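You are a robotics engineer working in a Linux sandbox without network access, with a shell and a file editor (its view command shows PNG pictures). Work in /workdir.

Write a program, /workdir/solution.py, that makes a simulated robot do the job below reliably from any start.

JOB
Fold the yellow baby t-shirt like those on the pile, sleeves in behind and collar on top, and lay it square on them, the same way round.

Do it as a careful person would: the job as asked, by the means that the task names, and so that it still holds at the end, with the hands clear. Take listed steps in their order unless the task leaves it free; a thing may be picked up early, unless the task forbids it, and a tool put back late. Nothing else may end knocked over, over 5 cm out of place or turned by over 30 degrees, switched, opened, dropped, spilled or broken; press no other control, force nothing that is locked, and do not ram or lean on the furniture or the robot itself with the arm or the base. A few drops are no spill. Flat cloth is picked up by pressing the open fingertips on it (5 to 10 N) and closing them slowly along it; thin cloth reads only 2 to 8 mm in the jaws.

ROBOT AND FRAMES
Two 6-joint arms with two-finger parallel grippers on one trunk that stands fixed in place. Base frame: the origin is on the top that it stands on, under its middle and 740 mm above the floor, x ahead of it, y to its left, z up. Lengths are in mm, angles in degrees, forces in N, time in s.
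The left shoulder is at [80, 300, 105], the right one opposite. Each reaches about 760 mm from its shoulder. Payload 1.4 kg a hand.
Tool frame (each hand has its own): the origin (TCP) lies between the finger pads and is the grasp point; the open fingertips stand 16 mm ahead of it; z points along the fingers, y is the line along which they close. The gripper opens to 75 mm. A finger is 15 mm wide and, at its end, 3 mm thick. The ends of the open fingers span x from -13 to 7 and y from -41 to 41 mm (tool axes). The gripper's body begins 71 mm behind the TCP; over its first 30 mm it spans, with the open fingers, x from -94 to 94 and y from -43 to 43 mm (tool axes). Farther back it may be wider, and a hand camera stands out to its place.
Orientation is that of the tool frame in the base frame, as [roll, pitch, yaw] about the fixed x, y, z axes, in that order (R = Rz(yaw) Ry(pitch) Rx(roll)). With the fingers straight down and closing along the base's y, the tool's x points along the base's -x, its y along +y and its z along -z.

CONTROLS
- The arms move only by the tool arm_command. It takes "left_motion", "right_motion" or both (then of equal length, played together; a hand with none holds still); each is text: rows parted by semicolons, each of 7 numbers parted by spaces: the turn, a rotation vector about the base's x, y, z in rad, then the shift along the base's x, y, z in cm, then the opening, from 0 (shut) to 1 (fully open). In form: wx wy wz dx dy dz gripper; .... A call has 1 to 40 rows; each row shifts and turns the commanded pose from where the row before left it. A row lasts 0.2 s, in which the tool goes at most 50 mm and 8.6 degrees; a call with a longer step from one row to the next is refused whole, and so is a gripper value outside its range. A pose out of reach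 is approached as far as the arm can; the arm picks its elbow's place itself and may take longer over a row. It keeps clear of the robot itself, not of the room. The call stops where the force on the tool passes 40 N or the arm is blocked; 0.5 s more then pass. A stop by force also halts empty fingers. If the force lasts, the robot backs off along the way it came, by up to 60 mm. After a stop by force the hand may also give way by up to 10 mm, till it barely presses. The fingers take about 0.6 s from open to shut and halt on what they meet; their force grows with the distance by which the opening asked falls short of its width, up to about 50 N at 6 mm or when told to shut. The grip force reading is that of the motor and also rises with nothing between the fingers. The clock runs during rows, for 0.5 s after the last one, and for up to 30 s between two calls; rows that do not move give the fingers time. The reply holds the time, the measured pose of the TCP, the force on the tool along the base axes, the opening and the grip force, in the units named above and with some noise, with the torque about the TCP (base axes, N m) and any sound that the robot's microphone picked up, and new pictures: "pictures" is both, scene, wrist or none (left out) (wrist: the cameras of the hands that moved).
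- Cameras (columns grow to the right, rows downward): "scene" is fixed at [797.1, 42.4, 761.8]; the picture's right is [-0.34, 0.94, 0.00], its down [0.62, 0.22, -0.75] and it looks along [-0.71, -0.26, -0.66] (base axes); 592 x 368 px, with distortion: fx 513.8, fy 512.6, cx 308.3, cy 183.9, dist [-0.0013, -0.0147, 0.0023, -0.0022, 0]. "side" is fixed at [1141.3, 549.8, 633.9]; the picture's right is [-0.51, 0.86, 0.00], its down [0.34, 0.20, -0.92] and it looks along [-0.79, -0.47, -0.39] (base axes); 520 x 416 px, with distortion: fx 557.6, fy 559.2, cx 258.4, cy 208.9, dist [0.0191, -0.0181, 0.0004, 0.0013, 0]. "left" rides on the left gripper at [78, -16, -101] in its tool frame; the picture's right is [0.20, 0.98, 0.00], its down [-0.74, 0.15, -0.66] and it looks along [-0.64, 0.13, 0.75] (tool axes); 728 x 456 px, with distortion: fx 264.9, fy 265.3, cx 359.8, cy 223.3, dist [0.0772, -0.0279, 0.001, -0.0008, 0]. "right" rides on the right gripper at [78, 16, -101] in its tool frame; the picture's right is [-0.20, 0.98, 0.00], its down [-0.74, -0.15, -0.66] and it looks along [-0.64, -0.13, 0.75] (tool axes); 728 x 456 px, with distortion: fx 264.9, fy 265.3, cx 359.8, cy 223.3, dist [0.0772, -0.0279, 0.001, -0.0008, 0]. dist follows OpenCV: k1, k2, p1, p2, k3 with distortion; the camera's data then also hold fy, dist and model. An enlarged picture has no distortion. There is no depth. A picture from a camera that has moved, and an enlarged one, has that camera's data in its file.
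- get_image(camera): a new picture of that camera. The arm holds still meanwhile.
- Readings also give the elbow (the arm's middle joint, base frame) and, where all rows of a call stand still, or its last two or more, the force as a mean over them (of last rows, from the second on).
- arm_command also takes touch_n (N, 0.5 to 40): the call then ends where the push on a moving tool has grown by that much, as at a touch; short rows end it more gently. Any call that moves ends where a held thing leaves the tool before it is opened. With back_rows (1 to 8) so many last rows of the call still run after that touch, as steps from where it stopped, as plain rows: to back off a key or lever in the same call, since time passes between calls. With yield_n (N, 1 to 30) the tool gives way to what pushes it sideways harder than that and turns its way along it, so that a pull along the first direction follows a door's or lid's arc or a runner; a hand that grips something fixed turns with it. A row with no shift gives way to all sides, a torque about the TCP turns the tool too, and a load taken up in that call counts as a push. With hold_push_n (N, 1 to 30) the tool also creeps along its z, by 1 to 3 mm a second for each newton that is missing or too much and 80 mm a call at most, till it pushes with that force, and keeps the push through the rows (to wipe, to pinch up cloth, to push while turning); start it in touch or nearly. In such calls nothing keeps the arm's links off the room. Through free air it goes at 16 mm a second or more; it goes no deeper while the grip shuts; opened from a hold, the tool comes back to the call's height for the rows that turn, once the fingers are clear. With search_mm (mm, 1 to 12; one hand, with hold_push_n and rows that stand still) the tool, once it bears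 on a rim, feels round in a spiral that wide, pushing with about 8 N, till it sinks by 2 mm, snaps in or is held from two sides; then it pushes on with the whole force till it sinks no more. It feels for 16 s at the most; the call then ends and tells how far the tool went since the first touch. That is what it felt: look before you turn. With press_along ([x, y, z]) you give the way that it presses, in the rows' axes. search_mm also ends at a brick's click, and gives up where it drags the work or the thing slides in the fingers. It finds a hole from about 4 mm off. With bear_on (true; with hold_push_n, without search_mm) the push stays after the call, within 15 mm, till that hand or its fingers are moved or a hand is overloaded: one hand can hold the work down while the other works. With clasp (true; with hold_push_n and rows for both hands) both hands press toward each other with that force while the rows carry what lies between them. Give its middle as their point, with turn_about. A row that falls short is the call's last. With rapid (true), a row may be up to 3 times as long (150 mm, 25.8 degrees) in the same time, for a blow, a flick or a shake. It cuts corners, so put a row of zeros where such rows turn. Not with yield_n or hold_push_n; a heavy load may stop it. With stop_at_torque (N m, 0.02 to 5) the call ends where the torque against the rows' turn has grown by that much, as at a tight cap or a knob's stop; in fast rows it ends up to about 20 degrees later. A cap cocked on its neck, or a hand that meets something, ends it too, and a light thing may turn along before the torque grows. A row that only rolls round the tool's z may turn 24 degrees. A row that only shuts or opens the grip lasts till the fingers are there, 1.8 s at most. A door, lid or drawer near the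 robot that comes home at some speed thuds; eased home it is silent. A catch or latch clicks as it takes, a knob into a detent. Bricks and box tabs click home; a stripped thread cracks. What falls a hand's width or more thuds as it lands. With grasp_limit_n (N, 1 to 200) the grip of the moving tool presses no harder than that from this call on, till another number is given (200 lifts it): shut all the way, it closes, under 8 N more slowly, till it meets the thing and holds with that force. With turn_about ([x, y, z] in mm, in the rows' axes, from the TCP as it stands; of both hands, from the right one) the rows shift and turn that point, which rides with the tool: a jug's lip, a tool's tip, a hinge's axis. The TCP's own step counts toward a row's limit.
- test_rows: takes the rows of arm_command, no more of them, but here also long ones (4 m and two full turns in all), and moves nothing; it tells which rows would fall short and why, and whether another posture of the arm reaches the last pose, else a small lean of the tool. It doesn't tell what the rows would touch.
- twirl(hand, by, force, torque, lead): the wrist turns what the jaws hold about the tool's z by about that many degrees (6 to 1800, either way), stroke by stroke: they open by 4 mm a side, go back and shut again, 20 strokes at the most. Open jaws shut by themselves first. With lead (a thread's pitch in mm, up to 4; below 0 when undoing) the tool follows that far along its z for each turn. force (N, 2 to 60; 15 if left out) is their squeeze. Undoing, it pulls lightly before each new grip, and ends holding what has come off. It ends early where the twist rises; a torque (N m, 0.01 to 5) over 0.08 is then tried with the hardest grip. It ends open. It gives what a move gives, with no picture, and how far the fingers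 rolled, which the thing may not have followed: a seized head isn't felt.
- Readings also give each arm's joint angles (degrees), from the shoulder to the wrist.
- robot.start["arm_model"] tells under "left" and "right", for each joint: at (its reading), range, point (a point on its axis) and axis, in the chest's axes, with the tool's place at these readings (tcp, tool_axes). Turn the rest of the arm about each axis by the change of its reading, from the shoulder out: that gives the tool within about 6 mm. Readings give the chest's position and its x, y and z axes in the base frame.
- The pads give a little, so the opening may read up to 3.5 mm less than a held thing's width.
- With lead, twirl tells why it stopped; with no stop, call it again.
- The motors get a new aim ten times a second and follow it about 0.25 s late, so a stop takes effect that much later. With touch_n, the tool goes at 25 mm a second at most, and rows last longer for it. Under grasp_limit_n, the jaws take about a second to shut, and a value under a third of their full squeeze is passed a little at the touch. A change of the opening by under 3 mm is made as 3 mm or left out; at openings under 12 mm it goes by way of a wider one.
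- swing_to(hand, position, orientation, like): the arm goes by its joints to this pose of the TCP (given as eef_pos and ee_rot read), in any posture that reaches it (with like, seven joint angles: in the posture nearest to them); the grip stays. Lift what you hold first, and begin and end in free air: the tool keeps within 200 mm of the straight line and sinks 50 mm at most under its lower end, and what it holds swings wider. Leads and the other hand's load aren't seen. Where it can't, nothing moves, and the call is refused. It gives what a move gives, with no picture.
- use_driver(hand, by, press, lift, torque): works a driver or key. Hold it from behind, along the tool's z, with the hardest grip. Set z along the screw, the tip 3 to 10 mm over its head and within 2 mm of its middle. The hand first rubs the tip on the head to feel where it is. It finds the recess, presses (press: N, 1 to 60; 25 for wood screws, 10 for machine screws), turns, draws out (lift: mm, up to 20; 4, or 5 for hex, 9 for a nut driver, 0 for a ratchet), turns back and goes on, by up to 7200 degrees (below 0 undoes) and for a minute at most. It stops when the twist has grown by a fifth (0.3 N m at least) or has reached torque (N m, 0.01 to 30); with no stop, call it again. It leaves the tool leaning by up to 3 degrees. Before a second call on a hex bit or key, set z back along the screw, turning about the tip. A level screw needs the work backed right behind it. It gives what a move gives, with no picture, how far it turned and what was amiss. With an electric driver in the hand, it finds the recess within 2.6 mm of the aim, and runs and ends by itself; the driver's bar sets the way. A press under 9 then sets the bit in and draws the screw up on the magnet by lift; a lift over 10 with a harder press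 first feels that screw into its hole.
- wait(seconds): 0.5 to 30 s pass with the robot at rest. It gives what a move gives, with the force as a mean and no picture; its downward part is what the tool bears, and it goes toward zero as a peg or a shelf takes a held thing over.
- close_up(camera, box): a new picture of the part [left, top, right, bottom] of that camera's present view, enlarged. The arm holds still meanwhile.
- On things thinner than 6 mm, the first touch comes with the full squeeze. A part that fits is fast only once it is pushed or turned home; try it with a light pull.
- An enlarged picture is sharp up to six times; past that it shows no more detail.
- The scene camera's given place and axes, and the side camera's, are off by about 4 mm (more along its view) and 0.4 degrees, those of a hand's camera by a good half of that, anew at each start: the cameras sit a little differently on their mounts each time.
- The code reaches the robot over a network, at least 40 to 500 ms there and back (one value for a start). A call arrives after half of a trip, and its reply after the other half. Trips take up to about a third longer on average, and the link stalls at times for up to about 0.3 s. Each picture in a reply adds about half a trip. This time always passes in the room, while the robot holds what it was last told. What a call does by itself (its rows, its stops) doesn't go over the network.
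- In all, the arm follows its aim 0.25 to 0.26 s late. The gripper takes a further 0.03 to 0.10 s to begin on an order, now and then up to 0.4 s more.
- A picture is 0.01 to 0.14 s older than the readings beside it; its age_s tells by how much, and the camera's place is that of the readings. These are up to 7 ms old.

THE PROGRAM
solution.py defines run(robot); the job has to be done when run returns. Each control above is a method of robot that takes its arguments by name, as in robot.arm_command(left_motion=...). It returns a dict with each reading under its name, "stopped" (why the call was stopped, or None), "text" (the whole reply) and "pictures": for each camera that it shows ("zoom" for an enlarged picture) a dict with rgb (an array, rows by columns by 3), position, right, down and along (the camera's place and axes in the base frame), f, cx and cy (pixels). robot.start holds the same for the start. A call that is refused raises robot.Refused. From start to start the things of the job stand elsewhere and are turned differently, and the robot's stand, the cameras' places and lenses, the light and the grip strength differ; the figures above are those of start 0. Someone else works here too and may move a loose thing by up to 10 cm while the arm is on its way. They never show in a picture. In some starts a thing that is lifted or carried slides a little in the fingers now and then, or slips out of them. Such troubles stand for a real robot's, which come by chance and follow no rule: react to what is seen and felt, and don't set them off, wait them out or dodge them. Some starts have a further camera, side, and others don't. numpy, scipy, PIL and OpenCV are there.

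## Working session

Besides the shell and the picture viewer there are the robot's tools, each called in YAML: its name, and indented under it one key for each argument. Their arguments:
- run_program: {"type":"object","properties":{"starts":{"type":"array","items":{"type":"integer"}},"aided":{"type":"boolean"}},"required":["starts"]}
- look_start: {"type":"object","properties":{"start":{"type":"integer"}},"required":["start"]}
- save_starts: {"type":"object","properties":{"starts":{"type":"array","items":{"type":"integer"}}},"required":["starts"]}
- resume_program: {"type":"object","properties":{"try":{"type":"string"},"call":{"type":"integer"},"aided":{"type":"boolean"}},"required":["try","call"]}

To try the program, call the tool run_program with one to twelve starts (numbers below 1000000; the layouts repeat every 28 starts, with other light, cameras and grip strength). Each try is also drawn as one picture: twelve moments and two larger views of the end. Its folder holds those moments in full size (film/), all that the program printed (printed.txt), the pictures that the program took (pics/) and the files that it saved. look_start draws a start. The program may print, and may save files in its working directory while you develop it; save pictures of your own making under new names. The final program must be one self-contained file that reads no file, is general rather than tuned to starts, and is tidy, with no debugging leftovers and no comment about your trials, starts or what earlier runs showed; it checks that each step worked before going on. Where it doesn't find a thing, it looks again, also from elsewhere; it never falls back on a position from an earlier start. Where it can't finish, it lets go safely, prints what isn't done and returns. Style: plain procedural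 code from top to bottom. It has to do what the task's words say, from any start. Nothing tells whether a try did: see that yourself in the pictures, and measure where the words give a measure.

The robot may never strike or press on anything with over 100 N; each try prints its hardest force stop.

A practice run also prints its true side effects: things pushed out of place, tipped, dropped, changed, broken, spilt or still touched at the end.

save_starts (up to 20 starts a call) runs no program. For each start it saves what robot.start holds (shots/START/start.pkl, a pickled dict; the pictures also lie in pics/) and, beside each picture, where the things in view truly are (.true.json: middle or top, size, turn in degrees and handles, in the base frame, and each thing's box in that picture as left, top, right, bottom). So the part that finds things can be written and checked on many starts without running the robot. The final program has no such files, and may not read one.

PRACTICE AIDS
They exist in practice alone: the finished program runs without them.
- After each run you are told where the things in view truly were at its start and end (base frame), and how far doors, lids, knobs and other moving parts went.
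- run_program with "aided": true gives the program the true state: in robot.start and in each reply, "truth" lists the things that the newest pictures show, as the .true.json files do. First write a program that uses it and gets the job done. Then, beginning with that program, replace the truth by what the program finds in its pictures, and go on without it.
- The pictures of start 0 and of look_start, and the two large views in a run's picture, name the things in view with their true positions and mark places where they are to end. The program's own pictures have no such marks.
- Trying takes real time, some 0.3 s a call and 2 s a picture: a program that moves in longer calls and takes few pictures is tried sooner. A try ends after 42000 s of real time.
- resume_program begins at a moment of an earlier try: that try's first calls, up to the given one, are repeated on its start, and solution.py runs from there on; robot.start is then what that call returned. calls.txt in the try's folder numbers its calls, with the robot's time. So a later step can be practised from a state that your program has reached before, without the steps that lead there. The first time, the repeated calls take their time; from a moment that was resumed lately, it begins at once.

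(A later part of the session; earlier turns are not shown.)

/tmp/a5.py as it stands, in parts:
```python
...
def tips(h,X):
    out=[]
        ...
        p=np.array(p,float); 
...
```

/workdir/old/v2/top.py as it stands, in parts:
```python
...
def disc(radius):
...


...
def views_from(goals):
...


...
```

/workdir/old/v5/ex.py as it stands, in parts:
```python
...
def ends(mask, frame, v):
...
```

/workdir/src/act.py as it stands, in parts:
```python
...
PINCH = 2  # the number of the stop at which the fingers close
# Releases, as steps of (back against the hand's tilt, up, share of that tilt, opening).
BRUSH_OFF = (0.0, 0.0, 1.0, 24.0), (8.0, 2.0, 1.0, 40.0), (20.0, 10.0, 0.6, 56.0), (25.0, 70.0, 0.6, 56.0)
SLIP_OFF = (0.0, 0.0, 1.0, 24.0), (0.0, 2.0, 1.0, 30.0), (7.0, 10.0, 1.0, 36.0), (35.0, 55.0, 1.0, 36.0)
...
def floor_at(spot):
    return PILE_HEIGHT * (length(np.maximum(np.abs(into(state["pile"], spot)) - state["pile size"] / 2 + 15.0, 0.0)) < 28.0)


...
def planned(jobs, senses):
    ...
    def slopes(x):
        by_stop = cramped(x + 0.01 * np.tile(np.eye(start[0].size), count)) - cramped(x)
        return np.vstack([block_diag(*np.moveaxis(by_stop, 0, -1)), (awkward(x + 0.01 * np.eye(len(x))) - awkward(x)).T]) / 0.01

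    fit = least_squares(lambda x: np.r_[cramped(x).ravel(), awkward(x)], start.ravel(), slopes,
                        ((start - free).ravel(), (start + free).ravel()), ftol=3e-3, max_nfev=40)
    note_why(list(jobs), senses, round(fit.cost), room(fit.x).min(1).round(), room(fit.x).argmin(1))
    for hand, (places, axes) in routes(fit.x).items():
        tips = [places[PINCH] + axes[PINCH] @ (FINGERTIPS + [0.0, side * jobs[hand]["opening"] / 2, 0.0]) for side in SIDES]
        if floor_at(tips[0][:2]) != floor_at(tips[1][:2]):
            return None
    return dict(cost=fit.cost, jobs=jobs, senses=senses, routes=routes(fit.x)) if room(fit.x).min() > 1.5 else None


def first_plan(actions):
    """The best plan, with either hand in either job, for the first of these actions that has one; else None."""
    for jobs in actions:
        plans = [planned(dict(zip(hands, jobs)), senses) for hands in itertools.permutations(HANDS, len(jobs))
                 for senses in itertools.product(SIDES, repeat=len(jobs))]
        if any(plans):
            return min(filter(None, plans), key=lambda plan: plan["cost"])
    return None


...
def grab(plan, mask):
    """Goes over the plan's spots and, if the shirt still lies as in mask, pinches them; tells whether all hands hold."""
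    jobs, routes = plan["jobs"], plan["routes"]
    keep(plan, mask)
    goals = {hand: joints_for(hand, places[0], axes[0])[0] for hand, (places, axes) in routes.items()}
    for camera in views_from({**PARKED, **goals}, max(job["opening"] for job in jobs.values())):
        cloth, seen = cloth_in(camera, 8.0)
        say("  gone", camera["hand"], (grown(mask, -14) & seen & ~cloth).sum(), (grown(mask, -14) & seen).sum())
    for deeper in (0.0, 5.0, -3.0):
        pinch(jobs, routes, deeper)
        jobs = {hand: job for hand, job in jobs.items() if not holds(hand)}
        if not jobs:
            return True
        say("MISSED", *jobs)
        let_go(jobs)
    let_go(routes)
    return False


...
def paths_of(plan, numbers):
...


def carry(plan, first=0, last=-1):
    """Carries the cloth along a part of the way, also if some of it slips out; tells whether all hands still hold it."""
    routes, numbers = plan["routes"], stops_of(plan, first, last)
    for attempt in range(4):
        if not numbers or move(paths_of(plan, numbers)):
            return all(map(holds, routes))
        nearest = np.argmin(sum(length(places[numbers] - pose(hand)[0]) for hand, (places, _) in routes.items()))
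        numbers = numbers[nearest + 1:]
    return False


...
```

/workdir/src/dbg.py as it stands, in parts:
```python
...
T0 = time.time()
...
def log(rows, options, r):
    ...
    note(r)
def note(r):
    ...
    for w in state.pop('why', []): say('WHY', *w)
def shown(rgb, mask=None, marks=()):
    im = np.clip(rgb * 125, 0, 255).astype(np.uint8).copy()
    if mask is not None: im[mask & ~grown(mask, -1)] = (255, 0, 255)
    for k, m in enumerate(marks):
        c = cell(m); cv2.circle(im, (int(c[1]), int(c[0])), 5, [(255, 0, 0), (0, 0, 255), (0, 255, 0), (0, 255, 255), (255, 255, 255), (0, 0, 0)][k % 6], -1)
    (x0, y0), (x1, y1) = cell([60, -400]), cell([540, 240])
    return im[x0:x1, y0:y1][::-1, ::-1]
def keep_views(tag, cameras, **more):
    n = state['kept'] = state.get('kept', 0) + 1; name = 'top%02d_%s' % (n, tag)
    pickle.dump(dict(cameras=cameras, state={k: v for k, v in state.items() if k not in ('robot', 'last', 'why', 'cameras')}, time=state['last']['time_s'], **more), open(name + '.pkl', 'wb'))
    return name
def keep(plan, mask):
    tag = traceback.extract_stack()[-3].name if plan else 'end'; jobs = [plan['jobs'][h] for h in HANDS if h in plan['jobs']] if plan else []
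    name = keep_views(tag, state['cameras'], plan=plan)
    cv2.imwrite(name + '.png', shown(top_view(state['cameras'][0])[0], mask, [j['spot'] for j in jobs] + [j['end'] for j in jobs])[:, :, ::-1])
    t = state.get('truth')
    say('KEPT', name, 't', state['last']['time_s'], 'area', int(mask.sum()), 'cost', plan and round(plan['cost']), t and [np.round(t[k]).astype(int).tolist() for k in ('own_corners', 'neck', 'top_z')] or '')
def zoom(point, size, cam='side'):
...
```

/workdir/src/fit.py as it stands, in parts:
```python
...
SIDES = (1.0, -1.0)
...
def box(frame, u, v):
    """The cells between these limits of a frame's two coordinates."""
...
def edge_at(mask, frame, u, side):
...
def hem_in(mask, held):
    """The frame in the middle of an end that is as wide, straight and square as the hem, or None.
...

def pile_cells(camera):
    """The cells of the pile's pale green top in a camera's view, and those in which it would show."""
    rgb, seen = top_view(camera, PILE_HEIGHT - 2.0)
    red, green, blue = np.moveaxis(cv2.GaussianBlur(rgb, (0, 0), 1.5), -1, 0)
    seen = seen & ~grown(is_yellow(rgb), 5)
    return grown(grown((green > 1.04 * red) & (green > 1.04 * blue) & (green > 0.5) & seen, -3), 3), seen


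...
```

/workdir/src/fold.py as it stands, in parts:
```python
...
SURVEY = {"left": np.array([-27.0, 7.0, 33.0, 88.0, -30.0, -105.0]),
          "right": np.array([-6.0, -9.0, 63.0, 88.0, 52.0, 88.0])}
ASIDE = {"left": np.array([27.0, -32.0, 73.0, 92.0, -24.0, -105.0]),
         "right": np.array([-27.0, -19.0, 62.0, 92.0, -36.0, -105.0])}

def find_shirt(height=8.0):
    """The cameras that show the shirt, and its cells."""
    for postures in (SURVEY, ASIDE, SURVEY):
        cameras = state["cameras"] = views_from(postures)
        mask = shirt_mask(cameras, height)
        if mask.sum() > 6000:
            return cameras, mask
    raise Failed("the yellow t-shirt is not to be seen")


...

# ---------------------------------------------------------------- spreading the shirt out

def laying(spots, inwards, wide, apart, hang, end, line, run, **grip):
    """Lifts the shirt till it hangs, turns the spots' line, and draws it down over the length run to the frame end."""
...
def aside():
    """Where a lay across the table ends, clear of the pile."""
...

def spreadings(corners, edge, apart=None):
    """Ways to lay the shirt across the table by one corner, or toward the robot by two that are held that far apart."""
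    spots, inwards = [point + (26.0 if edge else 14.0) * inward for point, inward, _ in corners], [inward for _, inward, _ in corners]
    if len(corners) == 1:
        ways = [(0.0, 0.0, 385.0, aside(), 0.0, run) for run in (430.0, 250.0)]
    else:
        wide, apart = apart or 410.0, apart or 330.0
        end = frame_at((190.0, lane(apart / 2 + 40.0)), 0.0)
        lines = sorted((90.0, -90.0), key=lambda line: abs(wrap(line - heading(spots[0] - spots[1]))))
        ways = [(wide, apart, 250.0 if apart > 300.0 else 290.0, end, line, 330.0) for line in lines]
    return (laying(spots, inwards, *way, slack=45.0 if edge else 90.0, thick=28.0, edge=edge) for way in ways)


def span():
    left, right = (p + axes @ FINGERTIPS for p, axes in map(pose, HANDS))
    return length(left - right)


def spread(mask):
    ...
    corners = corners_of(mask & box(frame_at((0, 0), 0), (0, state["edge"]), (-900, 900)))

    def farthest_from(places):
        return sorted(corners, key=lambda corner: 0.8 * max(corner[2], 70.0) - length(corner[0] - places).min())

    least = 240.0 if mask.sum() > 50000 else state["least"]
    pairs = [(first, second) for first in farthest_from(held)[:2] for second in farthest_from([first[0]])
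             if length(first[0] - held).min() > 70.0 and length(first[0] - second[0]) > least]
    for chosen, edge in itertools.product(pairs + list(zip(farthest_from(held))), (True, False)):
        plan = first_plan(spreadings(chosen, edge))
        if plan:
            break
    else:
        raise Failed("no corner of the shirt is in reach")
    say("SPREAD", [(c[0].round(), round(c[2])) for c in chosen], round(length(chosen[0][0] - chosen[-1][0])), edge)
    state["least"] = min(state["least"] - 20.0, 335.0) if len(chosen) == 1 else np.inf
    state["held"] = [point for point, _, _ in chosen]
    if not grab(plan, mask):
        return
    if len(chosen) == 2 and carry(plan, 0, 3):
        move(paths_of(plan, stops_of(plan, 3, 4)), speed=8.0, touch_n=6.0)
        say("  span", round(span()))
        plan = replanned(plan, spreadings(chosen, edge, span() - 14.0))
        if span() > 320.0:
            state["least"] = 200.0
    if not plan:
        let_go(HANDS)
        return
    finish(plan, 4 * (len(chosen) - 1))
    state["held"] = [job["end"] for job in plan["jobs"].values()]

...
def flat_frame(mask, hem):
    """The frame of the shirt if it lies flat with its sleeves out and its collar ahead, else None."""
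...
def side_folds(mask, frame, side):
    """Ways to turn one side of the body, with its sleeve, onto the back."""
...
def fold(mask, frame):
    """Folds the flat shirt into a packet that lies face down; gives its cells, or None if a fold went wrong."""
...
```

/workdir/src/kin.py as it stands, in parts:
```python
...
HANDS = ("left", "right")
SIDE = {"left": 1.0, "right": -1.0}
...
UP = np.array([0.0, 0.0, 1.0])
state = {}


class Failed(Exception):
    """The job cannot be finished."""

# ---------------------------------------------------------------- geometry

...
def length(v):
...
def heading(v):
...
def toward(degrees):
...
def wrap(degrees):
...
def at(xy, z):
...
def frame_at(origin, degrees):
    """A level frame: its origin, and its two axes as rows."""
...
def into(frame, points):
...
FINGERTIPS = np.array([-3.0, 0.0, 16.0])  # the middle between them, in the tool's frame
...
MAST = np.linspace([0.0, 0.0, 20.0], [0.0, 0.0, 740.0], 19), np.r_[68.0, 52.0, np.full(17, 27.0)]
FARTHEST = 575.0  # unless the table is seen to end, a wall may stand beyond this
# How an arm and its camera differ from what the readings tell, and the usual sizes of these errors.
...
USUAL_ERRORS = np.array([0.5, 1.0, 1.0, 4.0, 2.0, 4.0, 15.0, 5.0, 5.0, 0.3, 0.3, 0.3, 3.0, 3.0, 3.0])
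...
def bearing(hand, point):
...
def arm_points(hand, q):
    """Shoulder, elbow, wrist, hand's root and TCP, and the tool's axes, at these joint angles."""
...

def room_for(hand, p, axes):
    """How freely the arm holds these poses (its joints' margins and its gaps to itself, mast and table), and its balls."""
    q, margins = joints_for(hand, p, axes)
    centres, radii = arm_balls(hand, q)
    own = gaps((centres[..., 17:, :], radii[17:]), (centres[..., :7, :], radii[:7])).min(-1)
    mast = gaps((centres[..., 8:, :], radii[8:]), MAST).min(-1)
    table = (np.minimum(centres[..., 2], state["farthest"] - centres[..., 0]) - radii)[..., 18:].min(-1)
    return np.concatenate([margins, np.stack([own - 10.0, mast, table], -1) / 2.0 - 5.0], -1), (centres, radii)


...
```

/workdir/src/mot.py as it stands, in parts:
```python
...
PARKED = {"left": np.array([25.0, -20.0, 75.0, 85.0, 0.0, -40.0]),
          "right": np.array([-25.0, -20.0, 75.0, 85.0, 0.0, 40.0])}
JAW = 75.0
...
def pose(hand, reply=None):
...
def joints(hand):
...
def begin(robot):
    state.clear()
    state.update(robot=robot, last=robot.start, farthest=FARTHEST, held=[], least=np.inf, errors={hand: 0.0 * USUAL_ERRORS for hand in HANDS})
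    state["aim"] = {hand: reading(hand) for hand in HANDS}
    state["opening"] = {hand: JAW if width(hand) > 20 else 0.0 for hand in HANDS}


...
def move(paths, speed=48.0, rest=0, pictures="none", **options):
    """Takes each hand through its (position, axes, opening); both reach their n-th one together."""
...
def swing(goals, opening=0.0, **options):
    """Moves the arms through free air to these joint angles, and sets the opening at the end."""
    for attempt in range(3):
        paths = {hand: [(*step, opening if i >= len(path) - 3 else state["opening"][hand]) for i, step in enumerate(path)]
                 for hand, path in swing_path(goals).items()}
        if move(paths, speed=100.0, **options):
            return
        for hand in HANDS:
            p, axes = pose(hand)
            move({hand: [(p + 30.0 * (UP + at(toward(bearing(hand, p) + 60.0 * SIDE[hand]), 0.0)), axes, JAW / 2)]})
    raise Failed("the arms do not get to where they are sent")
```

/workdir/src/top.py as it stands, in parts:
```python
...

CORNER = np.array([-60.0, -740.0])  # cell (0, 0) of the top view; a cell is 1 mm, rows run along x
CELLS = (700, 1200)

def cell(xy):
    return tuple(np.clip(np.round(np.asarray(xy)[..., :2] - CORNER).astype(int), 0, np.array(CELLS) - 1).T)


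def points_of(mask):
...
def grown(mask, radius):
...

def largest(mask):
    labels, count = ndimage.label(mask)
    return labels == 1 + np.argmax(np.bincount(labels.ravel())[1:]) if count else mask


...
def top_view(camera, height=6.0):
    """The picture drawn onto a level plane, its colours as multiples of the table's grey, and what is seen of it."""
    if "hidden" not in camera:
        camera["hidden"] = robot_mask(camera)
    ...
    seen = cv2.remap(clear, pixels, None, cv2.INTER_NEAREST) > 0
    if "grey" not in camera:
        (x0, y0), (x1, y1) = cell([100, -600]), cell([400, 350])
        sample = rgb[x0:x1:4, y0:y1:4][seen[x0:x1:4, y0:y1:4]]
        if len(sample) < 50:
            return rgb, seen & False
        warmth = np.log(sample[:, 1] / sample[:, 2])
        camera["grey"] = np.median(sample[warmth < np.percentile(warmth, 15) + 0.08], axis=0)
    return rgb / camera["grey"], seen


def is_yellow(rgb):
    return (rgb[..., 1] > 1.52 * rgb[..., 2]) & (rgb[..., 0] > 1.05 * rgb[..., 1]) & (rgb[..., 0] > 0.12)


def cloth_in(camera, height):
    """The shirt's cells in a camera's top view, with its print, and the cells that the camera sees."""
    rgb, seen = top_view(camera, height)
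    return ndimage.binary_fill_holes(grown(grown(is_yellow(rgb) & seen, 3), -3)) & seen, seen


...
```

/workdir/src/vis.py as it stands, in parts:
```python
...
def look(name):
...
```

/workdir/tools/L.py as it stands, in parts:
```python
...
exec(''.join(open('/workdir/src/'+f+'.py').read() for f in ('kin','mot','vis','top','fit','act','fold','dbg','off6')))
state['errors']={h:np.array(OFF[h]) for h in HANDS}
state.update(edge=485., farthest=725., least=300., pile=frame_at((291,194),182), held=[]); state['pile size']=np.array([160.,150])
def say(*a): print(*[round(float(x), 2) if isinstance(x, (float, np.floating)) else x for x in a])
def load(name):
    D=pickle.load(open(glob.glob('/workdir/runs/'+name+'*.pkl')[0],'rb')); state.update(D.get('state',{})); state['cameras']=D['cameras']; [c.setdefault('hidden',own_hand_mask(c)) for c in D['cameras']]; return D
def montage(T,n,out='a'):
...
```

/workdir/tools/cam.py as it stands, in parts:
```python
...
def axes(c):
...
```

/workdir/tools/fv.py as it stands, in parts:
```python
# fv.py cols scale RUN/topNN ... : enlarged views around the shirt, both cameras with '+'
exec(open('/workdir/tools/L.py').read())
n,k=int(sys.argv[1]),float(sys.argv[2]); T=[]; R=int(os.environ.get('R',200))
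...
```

View /workdir/view/a.png

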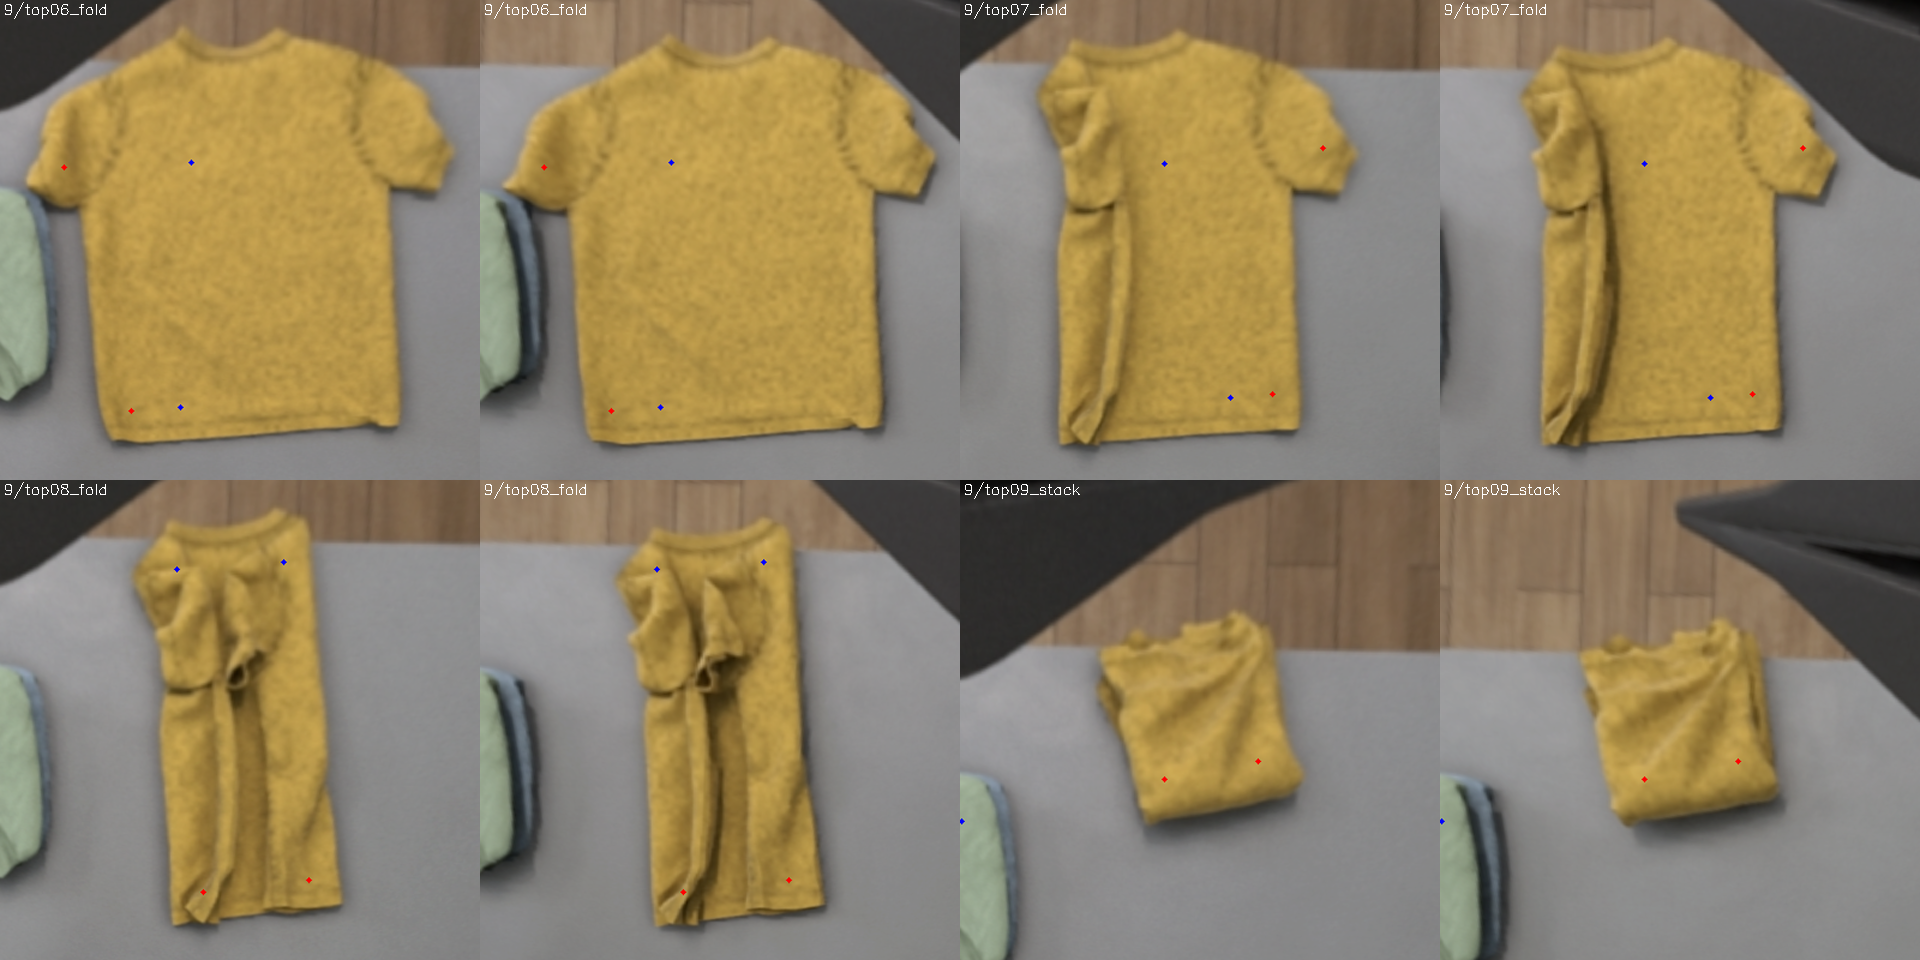

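```bash
cd /workdir
python3 - <<'E'
def sub(f,*pairs):
    s=open('src/'+f).read()
    for a,b in zip(pairs[::2],pairs[1::2]):
        assert s.count(a)==1,(f,a,s.count(a)); s=s.replace(a,b)
    open('src/'+f,'w').write(s)
def cut(f,a,b,new):
    s=open('src/'+f).read(); i=s.index(a); j=s.index(b,i) if b else len(s); open('src/'+f,'w').write(s[:i]+new+s[j:])
open('tools/ed.py','w').write('''import os; os.chdir('/workdir')
def sub(f,*pairs):
    s=open('src/'+f).read()
    for a,b in zip(pairs[::2],pairs[1::2]):
        assert s.count(a)==1,(f,a,s.count(a)); s=s.replace(a,b)
    open('src/'+f,'w').write(s)
def cut(f,a,b,new):
    s=open('src/'+f).read(); i=s.index(a); j=s.index(b,i) if b else len(s); open('src/'+f,'w').write(s[:i]+new+s[j:])
''')
sub('kin.py','state = {}\n','CORNER = np.array([-60.0, -740.0])  # cell (0, 0) of the table\'s map; a cell is 1 mm, rows run along x\nCELLS = (700, 1200)\nstate = {}\n',
'def room_for(hand, p, axes):\n    """How freely the arm holds these poses (its joints\' margins and its gaps to itself, mast and table), and its balls."""',
'''def clear_of_things(points):
    """How far these points are from the pile and the basket."""
    level = ndimage.map_coordinates(state["clear"], np.moveaxis(points[..., :2] - CORNER, -1, 0), order=1, mode="nearest")
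    return np.hypot(level, np.maximum(points[..., 2] - THINGS_HEIGHT, 0.0))


def room_for(hand, p, axes):
    """How freely the arm holds these poses (its joints' margins, its gaps to itself and to the room), and its balls."""''',
'''    table = (np.minimum(centres[..., 2], state["farthest"] - centres[..., 0]) - radii)[..., 18:].min(-1)
''','''    body = centres[..., 18:, :]
    table = (np.min([body[..., 2], state["farthest"] - body[..., 0], clear_of_things(body)], 0) - radii[18:]).min(-1)
''','FARTHEST = 575.0','THINGS_HEIGHT = 40.0\nFARTHEST = 575.0')
sub('mot.py','''    state.update(robot=robot, last=robot.start, farthest=FARTHEST, held=[], least=np.inf, errors={hand: 0.0 * USUAL_ERRORS for hand in HANDS})
''','''    state.update(robot=robot, last=robot.start, farthest=FARTHEST, clear=np.full(CELLS, 999.0), grey={}, held=[], least=np.inf)
    state["errors"] = {hand: 0.0 * USUAL_ERRORS for hand in HANDS}
''','''            p, axes = pose(hand)
            move({hand: [(p + 30.0 * (UP + at(toward(bearing(hand, p) + 60.0 * SIDE[hand]), 0.0)), axes, JAW / 2)]})
''','''            points, axes = arm_points(hand, joints(hand) + [7.0 * SIDE[hand], -1.5 * attempt, -2.0, 0.0, 0.0, 0.0])
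            move({hand: [(points[-1], axes, JAW / 2)]})
''','for attempt in range(3):\n        paths','for attempt in range(4):\n        paths')
cut('top.py','CORNER = np','def cell(','')
cut('top.py','    if "grey" not in camera:','def is_yellow','''    if "grey" not in camera:
        (x0, y0), (x1, y1) = cell([100, -600]), cell([400, 350])
        sample = rgb[x0:x1:4, y0:y1:4][seen[x0:x1:4, y0:y1:4]]
        known = state["grey"].get(camera["hand"], np.full(3, 128.0))
        warmth = np.log(sample[:, 1] / sample[:, 2] * known[2] / known[1])
        if camera["hand"] not in state["grey"] and len(sample):
            warmth -= np.percentile(warmth, 15)
        table = sample[np.abs(warmth) < 0.07]
        camera["grey"] = np.median(table, axis=0) if len(table) > 500 else known
    return rgb / camera["grey"], seen


''')
cut('top.py','    return ndimage.binary_fill_holes(grown(grown(is_yellow','# ------------','''    yellow = is_yellow(rgb) & seen
    between = distance_to(distance_to(yellow) > 30.0) > 30.0
    return ndimage.binary_fill_holes(grown(grown(yellow | (between & (rgb[..., 0] > 1.3)), 3), -3)) & seen, seen


def shirt_mask(cameras, height=8.0):
    """Where the shirt is in all cameras that see the place; the first two give its outline."""
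    some, every = np.zeros(CELLS, bool), np.ones(CELLS, bool)
    for i, camera in enumerate(cameras):
        cloth, seen = cloth_in(camera, height)
        some |= cloth
        every &= (cloth if i < 2 else grown(cloth, 4)) | ~seen
    return largest(grown(grown(some & every, -2), 2))


''')
sub('top.py','def largest(mask):','''def distance_to(mask):
    return cv2.distanceTransform((~mask).astype(np.uint8), cv2.DIST_L2, 5).clip(0.0, 999.0).astype(float)


def largest(mask):''','def pile_cells(camera):','''def basket_cells(camera):
    """The cells within a bright rim that stands on the table."""
    rgb, seen = top_view(camera, 48.0)
    light = np.log(cv2.GaussianBlur(rgb[..., 0], (0, 0), 2.0))
    rim = (cv2.morphologyEx(light, cv2.MORPH_GRADIENT, disc(4)) > 0.18) & (light > 0.15)
    rim &= grown(seen, -6) & (distance_to(cloth_in(camera, 48.0)[0]) > 10.0)
    rim[cell([state["edge"] - 45.0, 0.0])[0]:] = False
    found = np.zeros(CELLS, bool)
    for outline in cv2.findContours(grown(grown(rim, 8), -8).astype(np.uint8), cv2.RETR_EXTERNAL, cv2.CHAIN_APPROX_SIMPLE)[0]:
        if cv2.contourArea(cv2.convexHull(outline)) > 6000:
            inside = cv2.fillConvexPoly(np.zeros(CELLS, np.uint8), cv2.convexHull(outline), 1) > 0
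            found |= inside & (np.median(rgb[inside, 0] / rgb[inside, 1]) > 1.015)
    return found


def pile_cells(camera):''')
sub('act.py','(20.0, 10.0, 0.6, 56.0), (25.0, 70.0, 0.6, 56.0)','(18.0, 10.0, 0.6, 56.0), (8.0, 70.0, 0.6, 56.0)',
'''        tips = [places[PINCH] + axes[PINCH] @ (FINGERTIPS + [0.0, side * jobs[hand]["opening"] / 2, 0.0]) for side in SIDES]
        if floor_at(tips[0][:2]) != floor_at(tips[1][:2]):
''','''        tips = places[PINCH] + (FINGERTIPS + np.outer(SIDES, [0.0, jobs[hand]["opening"] / 2, 0.0])) @ axes[PINCH].T
        if clear_of_things(tips).min() < 11.0 and not floor_at(jobs[hand]["spot"]):
''','def first_plan(actions):','def first_plan(actions, most=np.inf):','''        if any(plans):
            return min(filter(None, plans), key=lambda plan: plan["cost"])
''','''        plans = [plan for plan in plans if plan and plan["cost"] < most]
        if plans:
            return min(plans, key=lambda plan: plan["cost"])
''','''(length(np.maximum(np.abs(into(state["pile"], spot)) - state["pile size"] / 2 + 15.0, 0.0)) < 28.0)''','''(np.abs(into(state["pile"], spot)) < state["pile size"] / 2).all()''')
cut('act.py','    for camera in views_from({**PARKED','    for deeper in','''    views = [cloth_in(camera, 8.0 + floor_at(points_of(mask).mean(0)))
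             for camera in views_from({**PARKED, **goals}, max(job["opening"] for job in jobs.values()))]
    bare = np.concatenate([~cloth[seen & (distance_to(~mask) > 14.0)] for cloth, seen in views])
    say("  gone", bare.sum(), len(bare))
    state["moved"] = bare.sum() > 500 + 0.1 * len(bare) and not state.get("moved")
    if state["moved"]:
        say("MOVED")
        return False
''')
cut('fold.py','def find_shirt(','# ---------------------------------------------------------------- spreading','''def find_table():
    """Notes the table's grey in each hand's camera, and how far ahead it ends."""
    cameras = views_from(SURVEY)
    state["edge"] = min(map(table_edge, cameras))
    state["farthest"] += 150.0 * (state["edge"] < FARTHEST)
    state["grey"] = {camera["hand"]: camera["grey"] for camera in cameras}
    say("EDGE", state["edge"])


def find_things(height=8.0):
    """Notes where the pile and the basket stand; gives the cameras that have looked, and the shirt's cells."""
    for further in ([], [PARKED], [PARKED]):
        cameras, found = [], []
        for postures in (*further, ASIDE, SURVEY):
            views = views_from(postures) + ([look("scene")] if postures is PARKED else [])
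            found += [(length(pile[0][0] - view["position"][:2]), pile) for view, pile in zip(views, map(pile_in, views)) if pile]
            cameras = views + cameras
        if found:
            state["pile"], state["pile size"] = min(found, key=lambda sight: sight[0])[1]
            say("  pile", state["pile"][0], heading(state["pile"][1][0]), state["pile size"])
        mask = shirt_mask(cameras, height)
        keep_cameras(cameras)
        if "pile" in state and mask.sum() > 6000:
            pile = box(state["pile"], *np.outer(state["pile size"] - 30.0, (-0.5, 0.5)))
            state["clear"] = np.minimum(distance_to(pile) - 15.0, distance_to(np.any(list(map(basket_cells, cameras[2:4])), 0))).clip(0.0)
            return cameras, mask
    raise Failed("the yellow t-shirt is not to be seen" if "pile" in state else "the pile of folded shirts is not to be seen")


def lane(half):
    """The y about which something of this half width lies clear of pile and basket, and in reach of both hands."""
    taken = points_of(state["clear"] < 1.0)[:, 1]
    return np.clip(np.min(taken[taken > 0.0], initial=300.0) - 25.0 - half, -140.0, -50.0)


''')
cut('fold.py','def spreadings(','def span(','''def spreadings(corners, edge, run, apart=None):
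    """Ways to lay the shirt across the table by one corner, or toward the robot by two that are held that far apart."""
    spots, inwards = [point + (26.0 if edge else 14.0) * inward for point, inward, _ in corners], [inward for _, inward, _ in corners]
    if len(corners) == 1:
        ways = [(0.0, 0.0, 385.0, aside(), 0.0, run)]
    else:
        wide, gaps = (apart, (apart, 0.88 * apart, 0.75 * apart)) if apart else (410.0, (330.0,))
        lines = sorted((90.0, -90.0), key=lambda line: abs(wrap(line - heading(spots[0] - spots[1]))))
        ways = [(wide, gap, 250.0 if wide > 300.0 else 290.0, frame_at((x, lane(gap / 2 + 40.0)), 0.0), line, 520.0 - x)
                for gap in gaps for x in (190.0, 205.0, 230.0) for line in lines]
    return (laying(spots, inwards, *way, slack=45.0 if edge else 90.0, thick=28.0, edge=edge) for way in ways)


''')
sub('fold.py','''    for chosen, edge in itertools.product(pairs + list(zip(farthest_from(held))), (True, False)):
        plan = first_plan(spreadings(chosen, edge))''','''    for run, chosen, edge in itertools.product((430.0, 250.0), pairs + list(zip(farthest_from(held))), (True, False)):
        plan = first_plan(spreadings(chosen, edge, run))''','spreadings(chosen, edge, span() - 14.0))','spreadings(chosen, edge, run, span() - 14.0))')
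s=open('src/fold.py').read().replace('find_shirt(','find_things('); open('src/fold.py','w').write(s)
sub('dbg.py',"def keep(plan, mask):","def keep_cameras(cameras): state['cameras'] = cameras\ndef keep(plan, mask):",
"k not in ('robot', 'last', 'why', 'cameras')}","k not in ('robot', 'last', 'why', 'cameras', 'clear')}, taken=np.packbits(state['clear'] < 1)",
"shown(top_view(state['cameras'][0])[0], mask,","shown(merged(state['cameras']), mask,",
"def shown(rgb","""def merged(cameras):
    out = np.zeros(CELLS + (3,))
    for c in cameras[::-1]:
        rgb, seen = top_view(c); out[seen] = rgb[seen]
    out[(state['clear'] > 1) & (state['clear'] < 2.5)] = (0, 2, 2)
    return out
def shown(rgb""","cell([60, -400]), cell([540, 240])","cell([60, -440]), cell([540, 240])")
s=open('tools/L.py').read()
s=s.replace("held=[]);","held=[], grey={}, clear=np.full(CELLS,999.));").replace("; return D","\n    if 'taken' in D: state['clear']=distance_to(np.unpackbits(D['taken']).reshape(CELLS)>0)\n    return D")
open('tools/L.py','w').write(s)
E
grep -n '' runs/049_start9/calls.txt | sed -n '1,3p;40,75p' | cut -c1-100
```

```text
1:1 2.4 s arm_command
2:2 3.8 s arm_command
3:3 7.5 s arm_command
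40:40 107.0 s arm_command
41:41 108.0 s arm_command
42:42 110.4 s arm_command
43:43 117.9 s arm_command
44:44 119.7 s arm_command
45:45 123.7 s arm_command
46:46 131.8 s arm_command
47:47 132.9 s arm_command
48:48 133.9 s arm_command
49:49 136.8 s arm_command
50:50 138.9 s arm_command
51:51 140.9 s arm_command
52:52 146.6 s arm_command
53:53 153.3 s arm_command
54:54 154.4 s arm_command
55:55 155.4 s arm_command
56:56 157.8 s arm_command
57:57 160.4 s arm_command
58:58 162.4 s arm_command
59:59 169.8 s arm_command
60:60 173.7 s arm_command
61:61 174.9 s arm_command
62:62 175.8 s arm_command
63:63 178.2 s arm_command
64:64 181.3 s arm_command
65:65 182.9 s arm_command
66:66 186.1 s arm_command
67:67 189.9 s arm_command
68:68 191.0 s arm_command
69:69 191.9 s arm_command
70:70 194.5 s arm_command
71:71 197.9 s arm_command
72:72 197.9 s get_image
73:73 198.0 s get_image
74:74 200.2 s arm_command
75:75 202.0 s arm_commandTraceback (most recent call last):
  File "<stdin>", line 53, in <module>
  File "<stdin>", line 7, in cut
ValueError: substring not found
```

```bash
cd /workdir && head -12 src/top.py; sed -n '/^def top_view/,$p' src/top.py | cut -c1-100 | tail -36; grep -c 'clear_of_things' src/kin.py; grep -c 'grey={}' src/mot.py; grep -n 'def pile_cells' src/*.py
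```

```text
# ---------------------------------------------------------------- the table seen from above

def cell(xy):
    return tuple(np.clip(np.round(np.asarray(xy)[..., :2] - CORNER).astype(int), 0, np.array(CELLS) - 1).T)


def points_of(mask):
    return np.argwhere(mask) + CORNER


def grown(mask, radius):
    grid = np.stack([*np.meshgrid(CORNER[0] + np.arange(0, CELLS[0], 4) + 1.5, CORNER[1] + np.arange
                                  indexing="ij"), np.full((CELLS[0] // 4, CELLS[1] // 4), height)], 
    pixels = cv2.resize(project(camera, grid).astype(np.float32), CELLS[::-1])
    rgb = cv2.remap(camera["rgb"], pixels, None, cv2.INTER_LINEAR).astype(np.float32) + 1.0
    clear = np.pad(~camera["hidden"][3:-3, 3:-3], 3).astype(np.uint8)
    seen = cv2.remap(clear, pixels, None, cv2.INTER_NEAREST) > 0
    if "grey" not in camera:
        (x0, y0), (x1, y1) = cell([100, -600]), cell([400, 350])
        sample = rgb[x0:x1:4, y0:y1:4][seen[x0:x1:4, y0:y1:4]]
        known = state["grey"].get(camera["hand"], np.full(3, 128.0))
        warmth = np.log(sample[:, 1] / sample[:, 2] * known[2] / known[1])
        if camera["hand"] not in state["grey"] and len(sample):
            warmth -= np.percentile(warmth, 15)
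        table = sample[np.abs(warmth) < 0.07]
        camera["grey"] = np.median(table, axis=0) if len(table) > 500 else known
    return rgb / camera["grey"], seen


def is_yellow(rgb):
    return (rgb[..., 1] > 1.52 * rgb[..., 2]) & (rgb[..., 0] > 1.05 * rgb[..., 1]) & (rgb[..., 0] > 


def cloth_in(camera, height):
    """The shirt's cells in a camera's top view, with its print, and the cells that the camera sees.
    rgb, seen = top_view(camera, height)
    return ndimage.binary_fill_holes(grown(grown(is_yellow(rgb) & seen, 3), -3)) & seen, seen


def shirt_mask(cameras, height=8.0):
    """Where the shirt is in all cameras that see the place."""
    some, every = np.zeros(CELLS, bool), np.ones(CELLS, bool)
    for camera in cameras:
        cloth, seen = cloth_in(camera, height)
        some |= cloth
        every &= cloth | ~seen
    return largest(grown(grown(some & every, -2), 2))
2
1
src/fit.py:72:def pile_cells(camera):
```

```bash
cd /workdir && python3 - <<'E'
exec(open('tools/ed.py').read())
cut('top.py','    return ndimage.binary_fill_holes(grown(grown(is_yellow',None,'''    yellow = is_yellow(rgb) & seen
    between = distance_to(distance_to(yellow) > 30.0) > 30.0
    return ndimage.binary_fill_holes(grown(grown(yellow | (between & (rgb[..., 0] > 1.3)), 3), -3)) & seen, seen


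def shirt_mask(cameras, height=8.0):
    """Where the shirt is in all cameras that see the place; the first two give its outline."""
    some, every = np.zeros(CELLS, bool), np.ones(CELLS, bool)
    for i, camera in enumerate(cameras):
        cloth, seen = cloth_in(camera, height)
        some |= cloth
        every &= (cloth if i < 2 else grown(cloth, 4)) | ~seen
    return largest(grown(grown(some & every, -2), 2))
''')
sub('top.py','def largest(mask):','''def distance_to(mask):
    return cv2.distanceTransform((~mask).astype(np.uint8), cv2.DIST_L2, 5).clip(0.0, 999.0).astype(float)


def largest(mask):''')
sub('fit.py','def pile_cells(camera):','''def basket_cells(camera):
    """The cells within a bright rim that stands on the table."""
    rgb, seen = top_view(camera, 48.0)
    light = np.log(cv2.GaussianBlur(rgb[..., 0], (0, 0), 2.0))
    rim = (cv2.morphologyEx(light, cv2.MORPH_GRADIENT, disc(4)) > 0.18) & (light > 0.15)
    rim &= grown(seen, -6) & (distance_to(cloth_in(camera, 48.0)[0]) > 10.0)
    rim[cell([state["edge"] - 45.0, 0.0])[0]:] = False
    found = np.zeros(CELLS, bool)
    for outline in cv2.findContours(grown(grown(rim, 8), -8).astype(np.uint8), cv2.RETR_EXTERNAL, cv2.CHAIN_APPROX_SIMPLE)[0]:
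        if cv2.contourArea(cv2.convexHull(outline)) > 6000:
            inside = cv2.fillConvexPoly(np.zeros(CELLS, np.uint8), cv2.convexHull(outline), 1) > 0
            found |= inside & (np.median(rgb[inside, 0] / rgb[inside, 1]) > 1.015)
    return found


def pile_cells(camera):''')
sub('act.py','(20.0, 10.0, 0.6, 56.0), (25.0, 70.0, 0.6, 56.0)','(18.0, 10.0, 0.6, 56.0), (8.0, 70.0, 0.6, 56.0)',
'''        tips = [places[PINCH] + axes[PINCH] @ (FINGERTIPS + [0.0, side * jobs[hand]["opening"] / 2, 0.0]) for side in SIDES]
        if floor_at(tips[0][:2]) != floor_at(tips[1][:2]):
''','''        tips = places[PINCH] + (FINGERTIPS + np.outer(SIDES, [0.0, jobs[hand]["opening"] / 2, 0.0])) @ axes[PINCH].T
        if clear_of_things(tips).min() < 11.0 and not floor_at(jobs[hand]["spot"]):
''','def first_plan(actions):','def first_plan(actions, most=np.inf):','''        if any(plans):
            return min(filter(None, plans), key=lambda plan: plan["cost"])
''','''        plans = [plan for plan in plans if plan and plan["cost"] < most]
        if plans:
            return min(plans, key=lambda plan: plan["cost"])
''','''(length(np.maximum(np.abs(into(state["pile"], spot)) - state["pile size"] / 2 + 15.0, 0.0)) < 28.0)''','''(np.abs(into(state["pile"], spot)) < state["pile size"] / 2).all()''')
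cut('act.py','    for camera in views_from({**PARKED','    for deeper in','''    views = [cloth_in(camera, 8.0 + floor_at(points_of(mask).mean(0)))
             for camera in views_from({**PARKED, **goals}, max(job["opening"] for job in jobs.values()))]
    bare = np.concatenate([~cloth[seen & (distance_to(~mask) > 14.0)] for cloth, seen in views])
    say("  gone", bare.sum(), len(bare))
    state["moved"] = bare.sum() > 500 + 0.1 * len(bare) and not state.get("moved")
    if state["moved"]:
        say("MOVED")
        return False
''')
cut('fold.py','def find_shirt(','# ---------------------------------------------------------------- spreading','''def find_table():
    """Notes the table's grey in each hand's camera, and how far ahead it ends."""
    cameras = views_from(SURVEY)
    state["edge"] = min(map(table_edge, cameras))
    state["farthest"] += 150.0 * (state["edge"] < FARTHEST)
    state["grey"] = {camera["hand"]: camera["grey"] for camera in cameras}
    say("EDGE", list(map(table_edge, cameras)))


def find_things(height=8.0):
    """Notes where the pile and the basket stand; gives the cameras that have looked, and the shirt's cells."""
    for further in ([], [PARKED], [PARKED]):
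        cameras, found = [], []
        for postures in (*further, ASIDE, SURVEY):
            views = views_from(postures) + ([look("scene")] if postures is PARKED else [])
            found += [(length(pile[0][0] - view["position"][:2]), pile) for view, pile in zip(views, map(pile_in, views)) if pile]
            cameras = views + cameras
        if found:
            state["pile"], state["pile size"] = min(found, key=lambda sight: sight[0])[1]
            say("  pile", state["pile"][0], heading(state["pile"][1][0]), state["pile size"])
        mask = shirt_mask(cameras, height)
        keep_cameras(cameras)
        if "pile" in state and mask.sum() > 6000:
            pile = box(state["pile"], *np.outer(state["pile size"] - 30.0, (-0.5, 0.5)))
            state["clear"] = np.minimum(distance_to(pile) - 15.0, distance_to(np.any(list(map(basket_cells, cameras[2:4])), 0))).clip(0.0)
            return cameras, mask
    raise Failed("the yellow t-shirt is not to be seen" if "pile" in state else "the pile of folded shirts is not to be seen")


def lane(half):
    """The y about which something of this half width lies clear of pile and basket, and in reach of both hands."""
    taken = points_of(state["clear"] < 1.0)[:, 1]
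    return np.clip(np.min(taken[taken > 0.0], initial=300.0) - 25.0 - half, -140.0, -50.0)


''')
cut('fold.py','def spreadings(','def span(','''def spreadings(corners, edge, run, apart=None):
    """Ways to lay the shirt across the table by one corner, or toward the robot by two that are held that far apart."""
    spots, inwards = [point + (26.0 if edge else 14.0) * inward for point, inward, _ in corners], [inward for _, inward, _ in corners]
    if len(corners) == 1:
        ways = [(0.0, 0.0, 385.0, aside(), 0.0, run)]
    else:
        wide, spans = (apart, (apart, 0.88 * apart, 0.75 * apart)) if apart else (410.0, (330.0,))
        lines = sorted((90.0, -90.0), key=lambda line: abs(wrap(line - heading(spots[0] - spots[1]))))
        ways = [(wide, gap, 250.0 if wide > 300.0 else 290.0, frame_at((x, lane(gap / 2 + 40.0)), 0.0), line, 520.0 - x)
                for gap in spans for x in (190.0, 205.0, 230.0) for line in lines]
    return (laying(spots, inwards, *way, slack=45.0 if edge else 90.0, thick=28.0, edge=edge) for way in ways)


''')
sub('fold.py','''    for chosen, edge in itertools.product(pairs + list(zip(farthest_from(held))), (True, False)):
        plan = first_plan(spreadings(chosen, edge))''','''    for run, chosen, edge in itertools.product((430.0, 250.0), pairs + list(zip(farthest_from(held))), (True, False)):
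        plan = first_plan(spreadings(chosen, edge, run))''','spreadings(chosen, edge, span() - 14.0))','spreadings(chosen, edge, run, span() - 14.0))')
s=open('src/fold.py').read().replace('find_shirt(','find_things('); open('src/fold.py','w').write(s)
sub('dbg.py',"def keep(plan, mask):","def keep_cameras(cameras): state['cameras'] = cameras\ndef keep(plan, mask):",
"k not in ('robot', 'last', 'why', 'cameras')}","k not in ('robot', 'last', 'why', 'cameras', 'clear')}, taken=np.packbits(state['clear'] < 1)",
"shown(top_view(state['cameras'][0])[0], mask,","shown(merged(state['cameras']), mask,",
"def shown(rgb","""def merged(cameras):
    out = np.zeros(CELLS + (3,))
    for c in cameras[::-1]:
        rgb, seen = top_view(c); out[seen] = rgb[seen]
    out[(state['clear'] > 1) & (state['clear'] < 2.5)] = (0, 2, 2)
    return out
def shown(rgb""","cell([60, -400]), cell([540, 240])","cell([60, -440]), cell([540, 240])")
s=open('tools/L.py').read()
s=s.replace("held=[]);","held=[], grey={}, clear=np.full(CELLS,999.));").replace("; return D","\n    if 'taken' in D: state['clear']=distance_to(np.unpackbits(D['taken']).reshape(CELLS)>0)\n    return D")
open('tools/L.py','w').write(s)
s=open('tools/feas.py').read()
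s=s.replace("state['errors']=","    state['clear']=(distance_to(box(state['pile'],(-65,65),(-60,60)))-15).clip(0)\n    if p[2]<0: state['clear']=np.minimum(state['clear'],distance_to(box(frame_at((421,227),8),(-105,105),(-120,120))))\nstate['errors']=")
open('tools/feas.py','w').write(s)
E
cat > tools/mkres.py <<'E'
# mkres.py RUN/topNN : writes src/res.py with the state of that moment, for resumed experiments
exec(open('/workdir/tools/L.py').read())
D=load(sys.argv[1]); s=D['state']
open('/workdir/src/res.py','w').write('''
def resume(robot):
    begin(robot); note(robot.start)
    state['errors'] = {h: np.array(e) for h, e in %r.items()}
    state['grey'] = {h: np.array(e) for h, e in %r.items()}
    state.update(edge=%r, farthest=%r, pile=frame_at(%r, %r)); state['pile size'] = np.array(%r)
'''%({h:e.round(3).tolist() for h,e in s['errors'].items()},{c['hand']:c['grey'].tolist() for c in D['cameras']},float(s['edge']),float(s['farthest']),s['pile'][0].tolist(),float(heading(s['pile'][1][0])),s['pile size'].tolist()))
E
python3 tools/mkres.py 049_start9/top06; cat > src/e23.py <<'E'

def finish(plan, first=0):
    spot = np.mean([j['spot'] for j in plan['jobs'].values()], 0)
    def peek():
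        r = zoom(at(spot, 30), 260); note(r); say('  truth', np.round(state['truth']['own_corners']).astype(int).tolist())
    held = carry(plan, 0, 3); peek()
    held = carry(plan, 3); peek(); keep_views('held', [look(h) for h in HANDS])
    move(paths_of(plan, range(-4, 0))); peek()
    return held
def run(robot):
    resume(robot)
    cameras, mask = find_things(); frame = flat_frame(mask, hem_in(mask, []))
    for side in SIDES:
        plan = first_plan(side_folds(mask, frame, side))
        grab(plan, mask) and finish(plan)
        mask = find_things(10.0)[1]
        say("  edges", *[np.array([edge_at(mask, frame, u, s) for u in range(20, 290, 38)]) for s in SIDES])
    keep(None, mask); print('real', int(time.time() - T0))
HOLD_DOWN = (0.0, 0.0, 1.0, 16.0), (0.0, 2.0, 1.0, 26.0), (3.0, 10.0, 1.0, 26.0), (15.0, 55.0, 0.7, 26.0)
E
./build.sh res.py e23.py; python3 -c "import solution"
```

```text
(no output)
```

resume_program:
  try: "049_start9"
  call: 45
  aided: true

```text
start 9: the program ran to its end; ended at 182 s after 36 calls; force stops 0; side effects: none; picture: runs/050_start9/film.png
truly, at the start (base frame, mm): baby t-shirt middle [275.0, -191.0, 28.0], its own corners (two of the hem, then the upper outer ends) [[300.0, -172.0, 1.0], [271.0, -147.0, 1.0], [216.0, -209.0, 1.0], [345.0, -119.0, 24.0]], the middle of its top edge [332.0, -249.0, 8.0], 25% lying open; folded baby t-shirt middle [288.0, 192.0, 30.0], turned 90.0 degrees; folded baby t-shirt middle [292.0, 189.0, 10.0], turned 87.0 degrees
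truly, at the end (base frame, mm): baby t-shirt middle [348.0, -55.0, 9.0], its own corners (two of the hem, then the upper outer ends) [[180.0, -90.0, 17.0], [171.0, -38.0, 15.0], [411.0, -9.0, 10.0], [407.0, -76.0, 12.0]], the middle of its top edge [500.0, -53.0, -9.0], 47% lying open; folded baby t-shirt middle [288.0, 192.0, 30.0], turned 90.0 degrees
real 639
```

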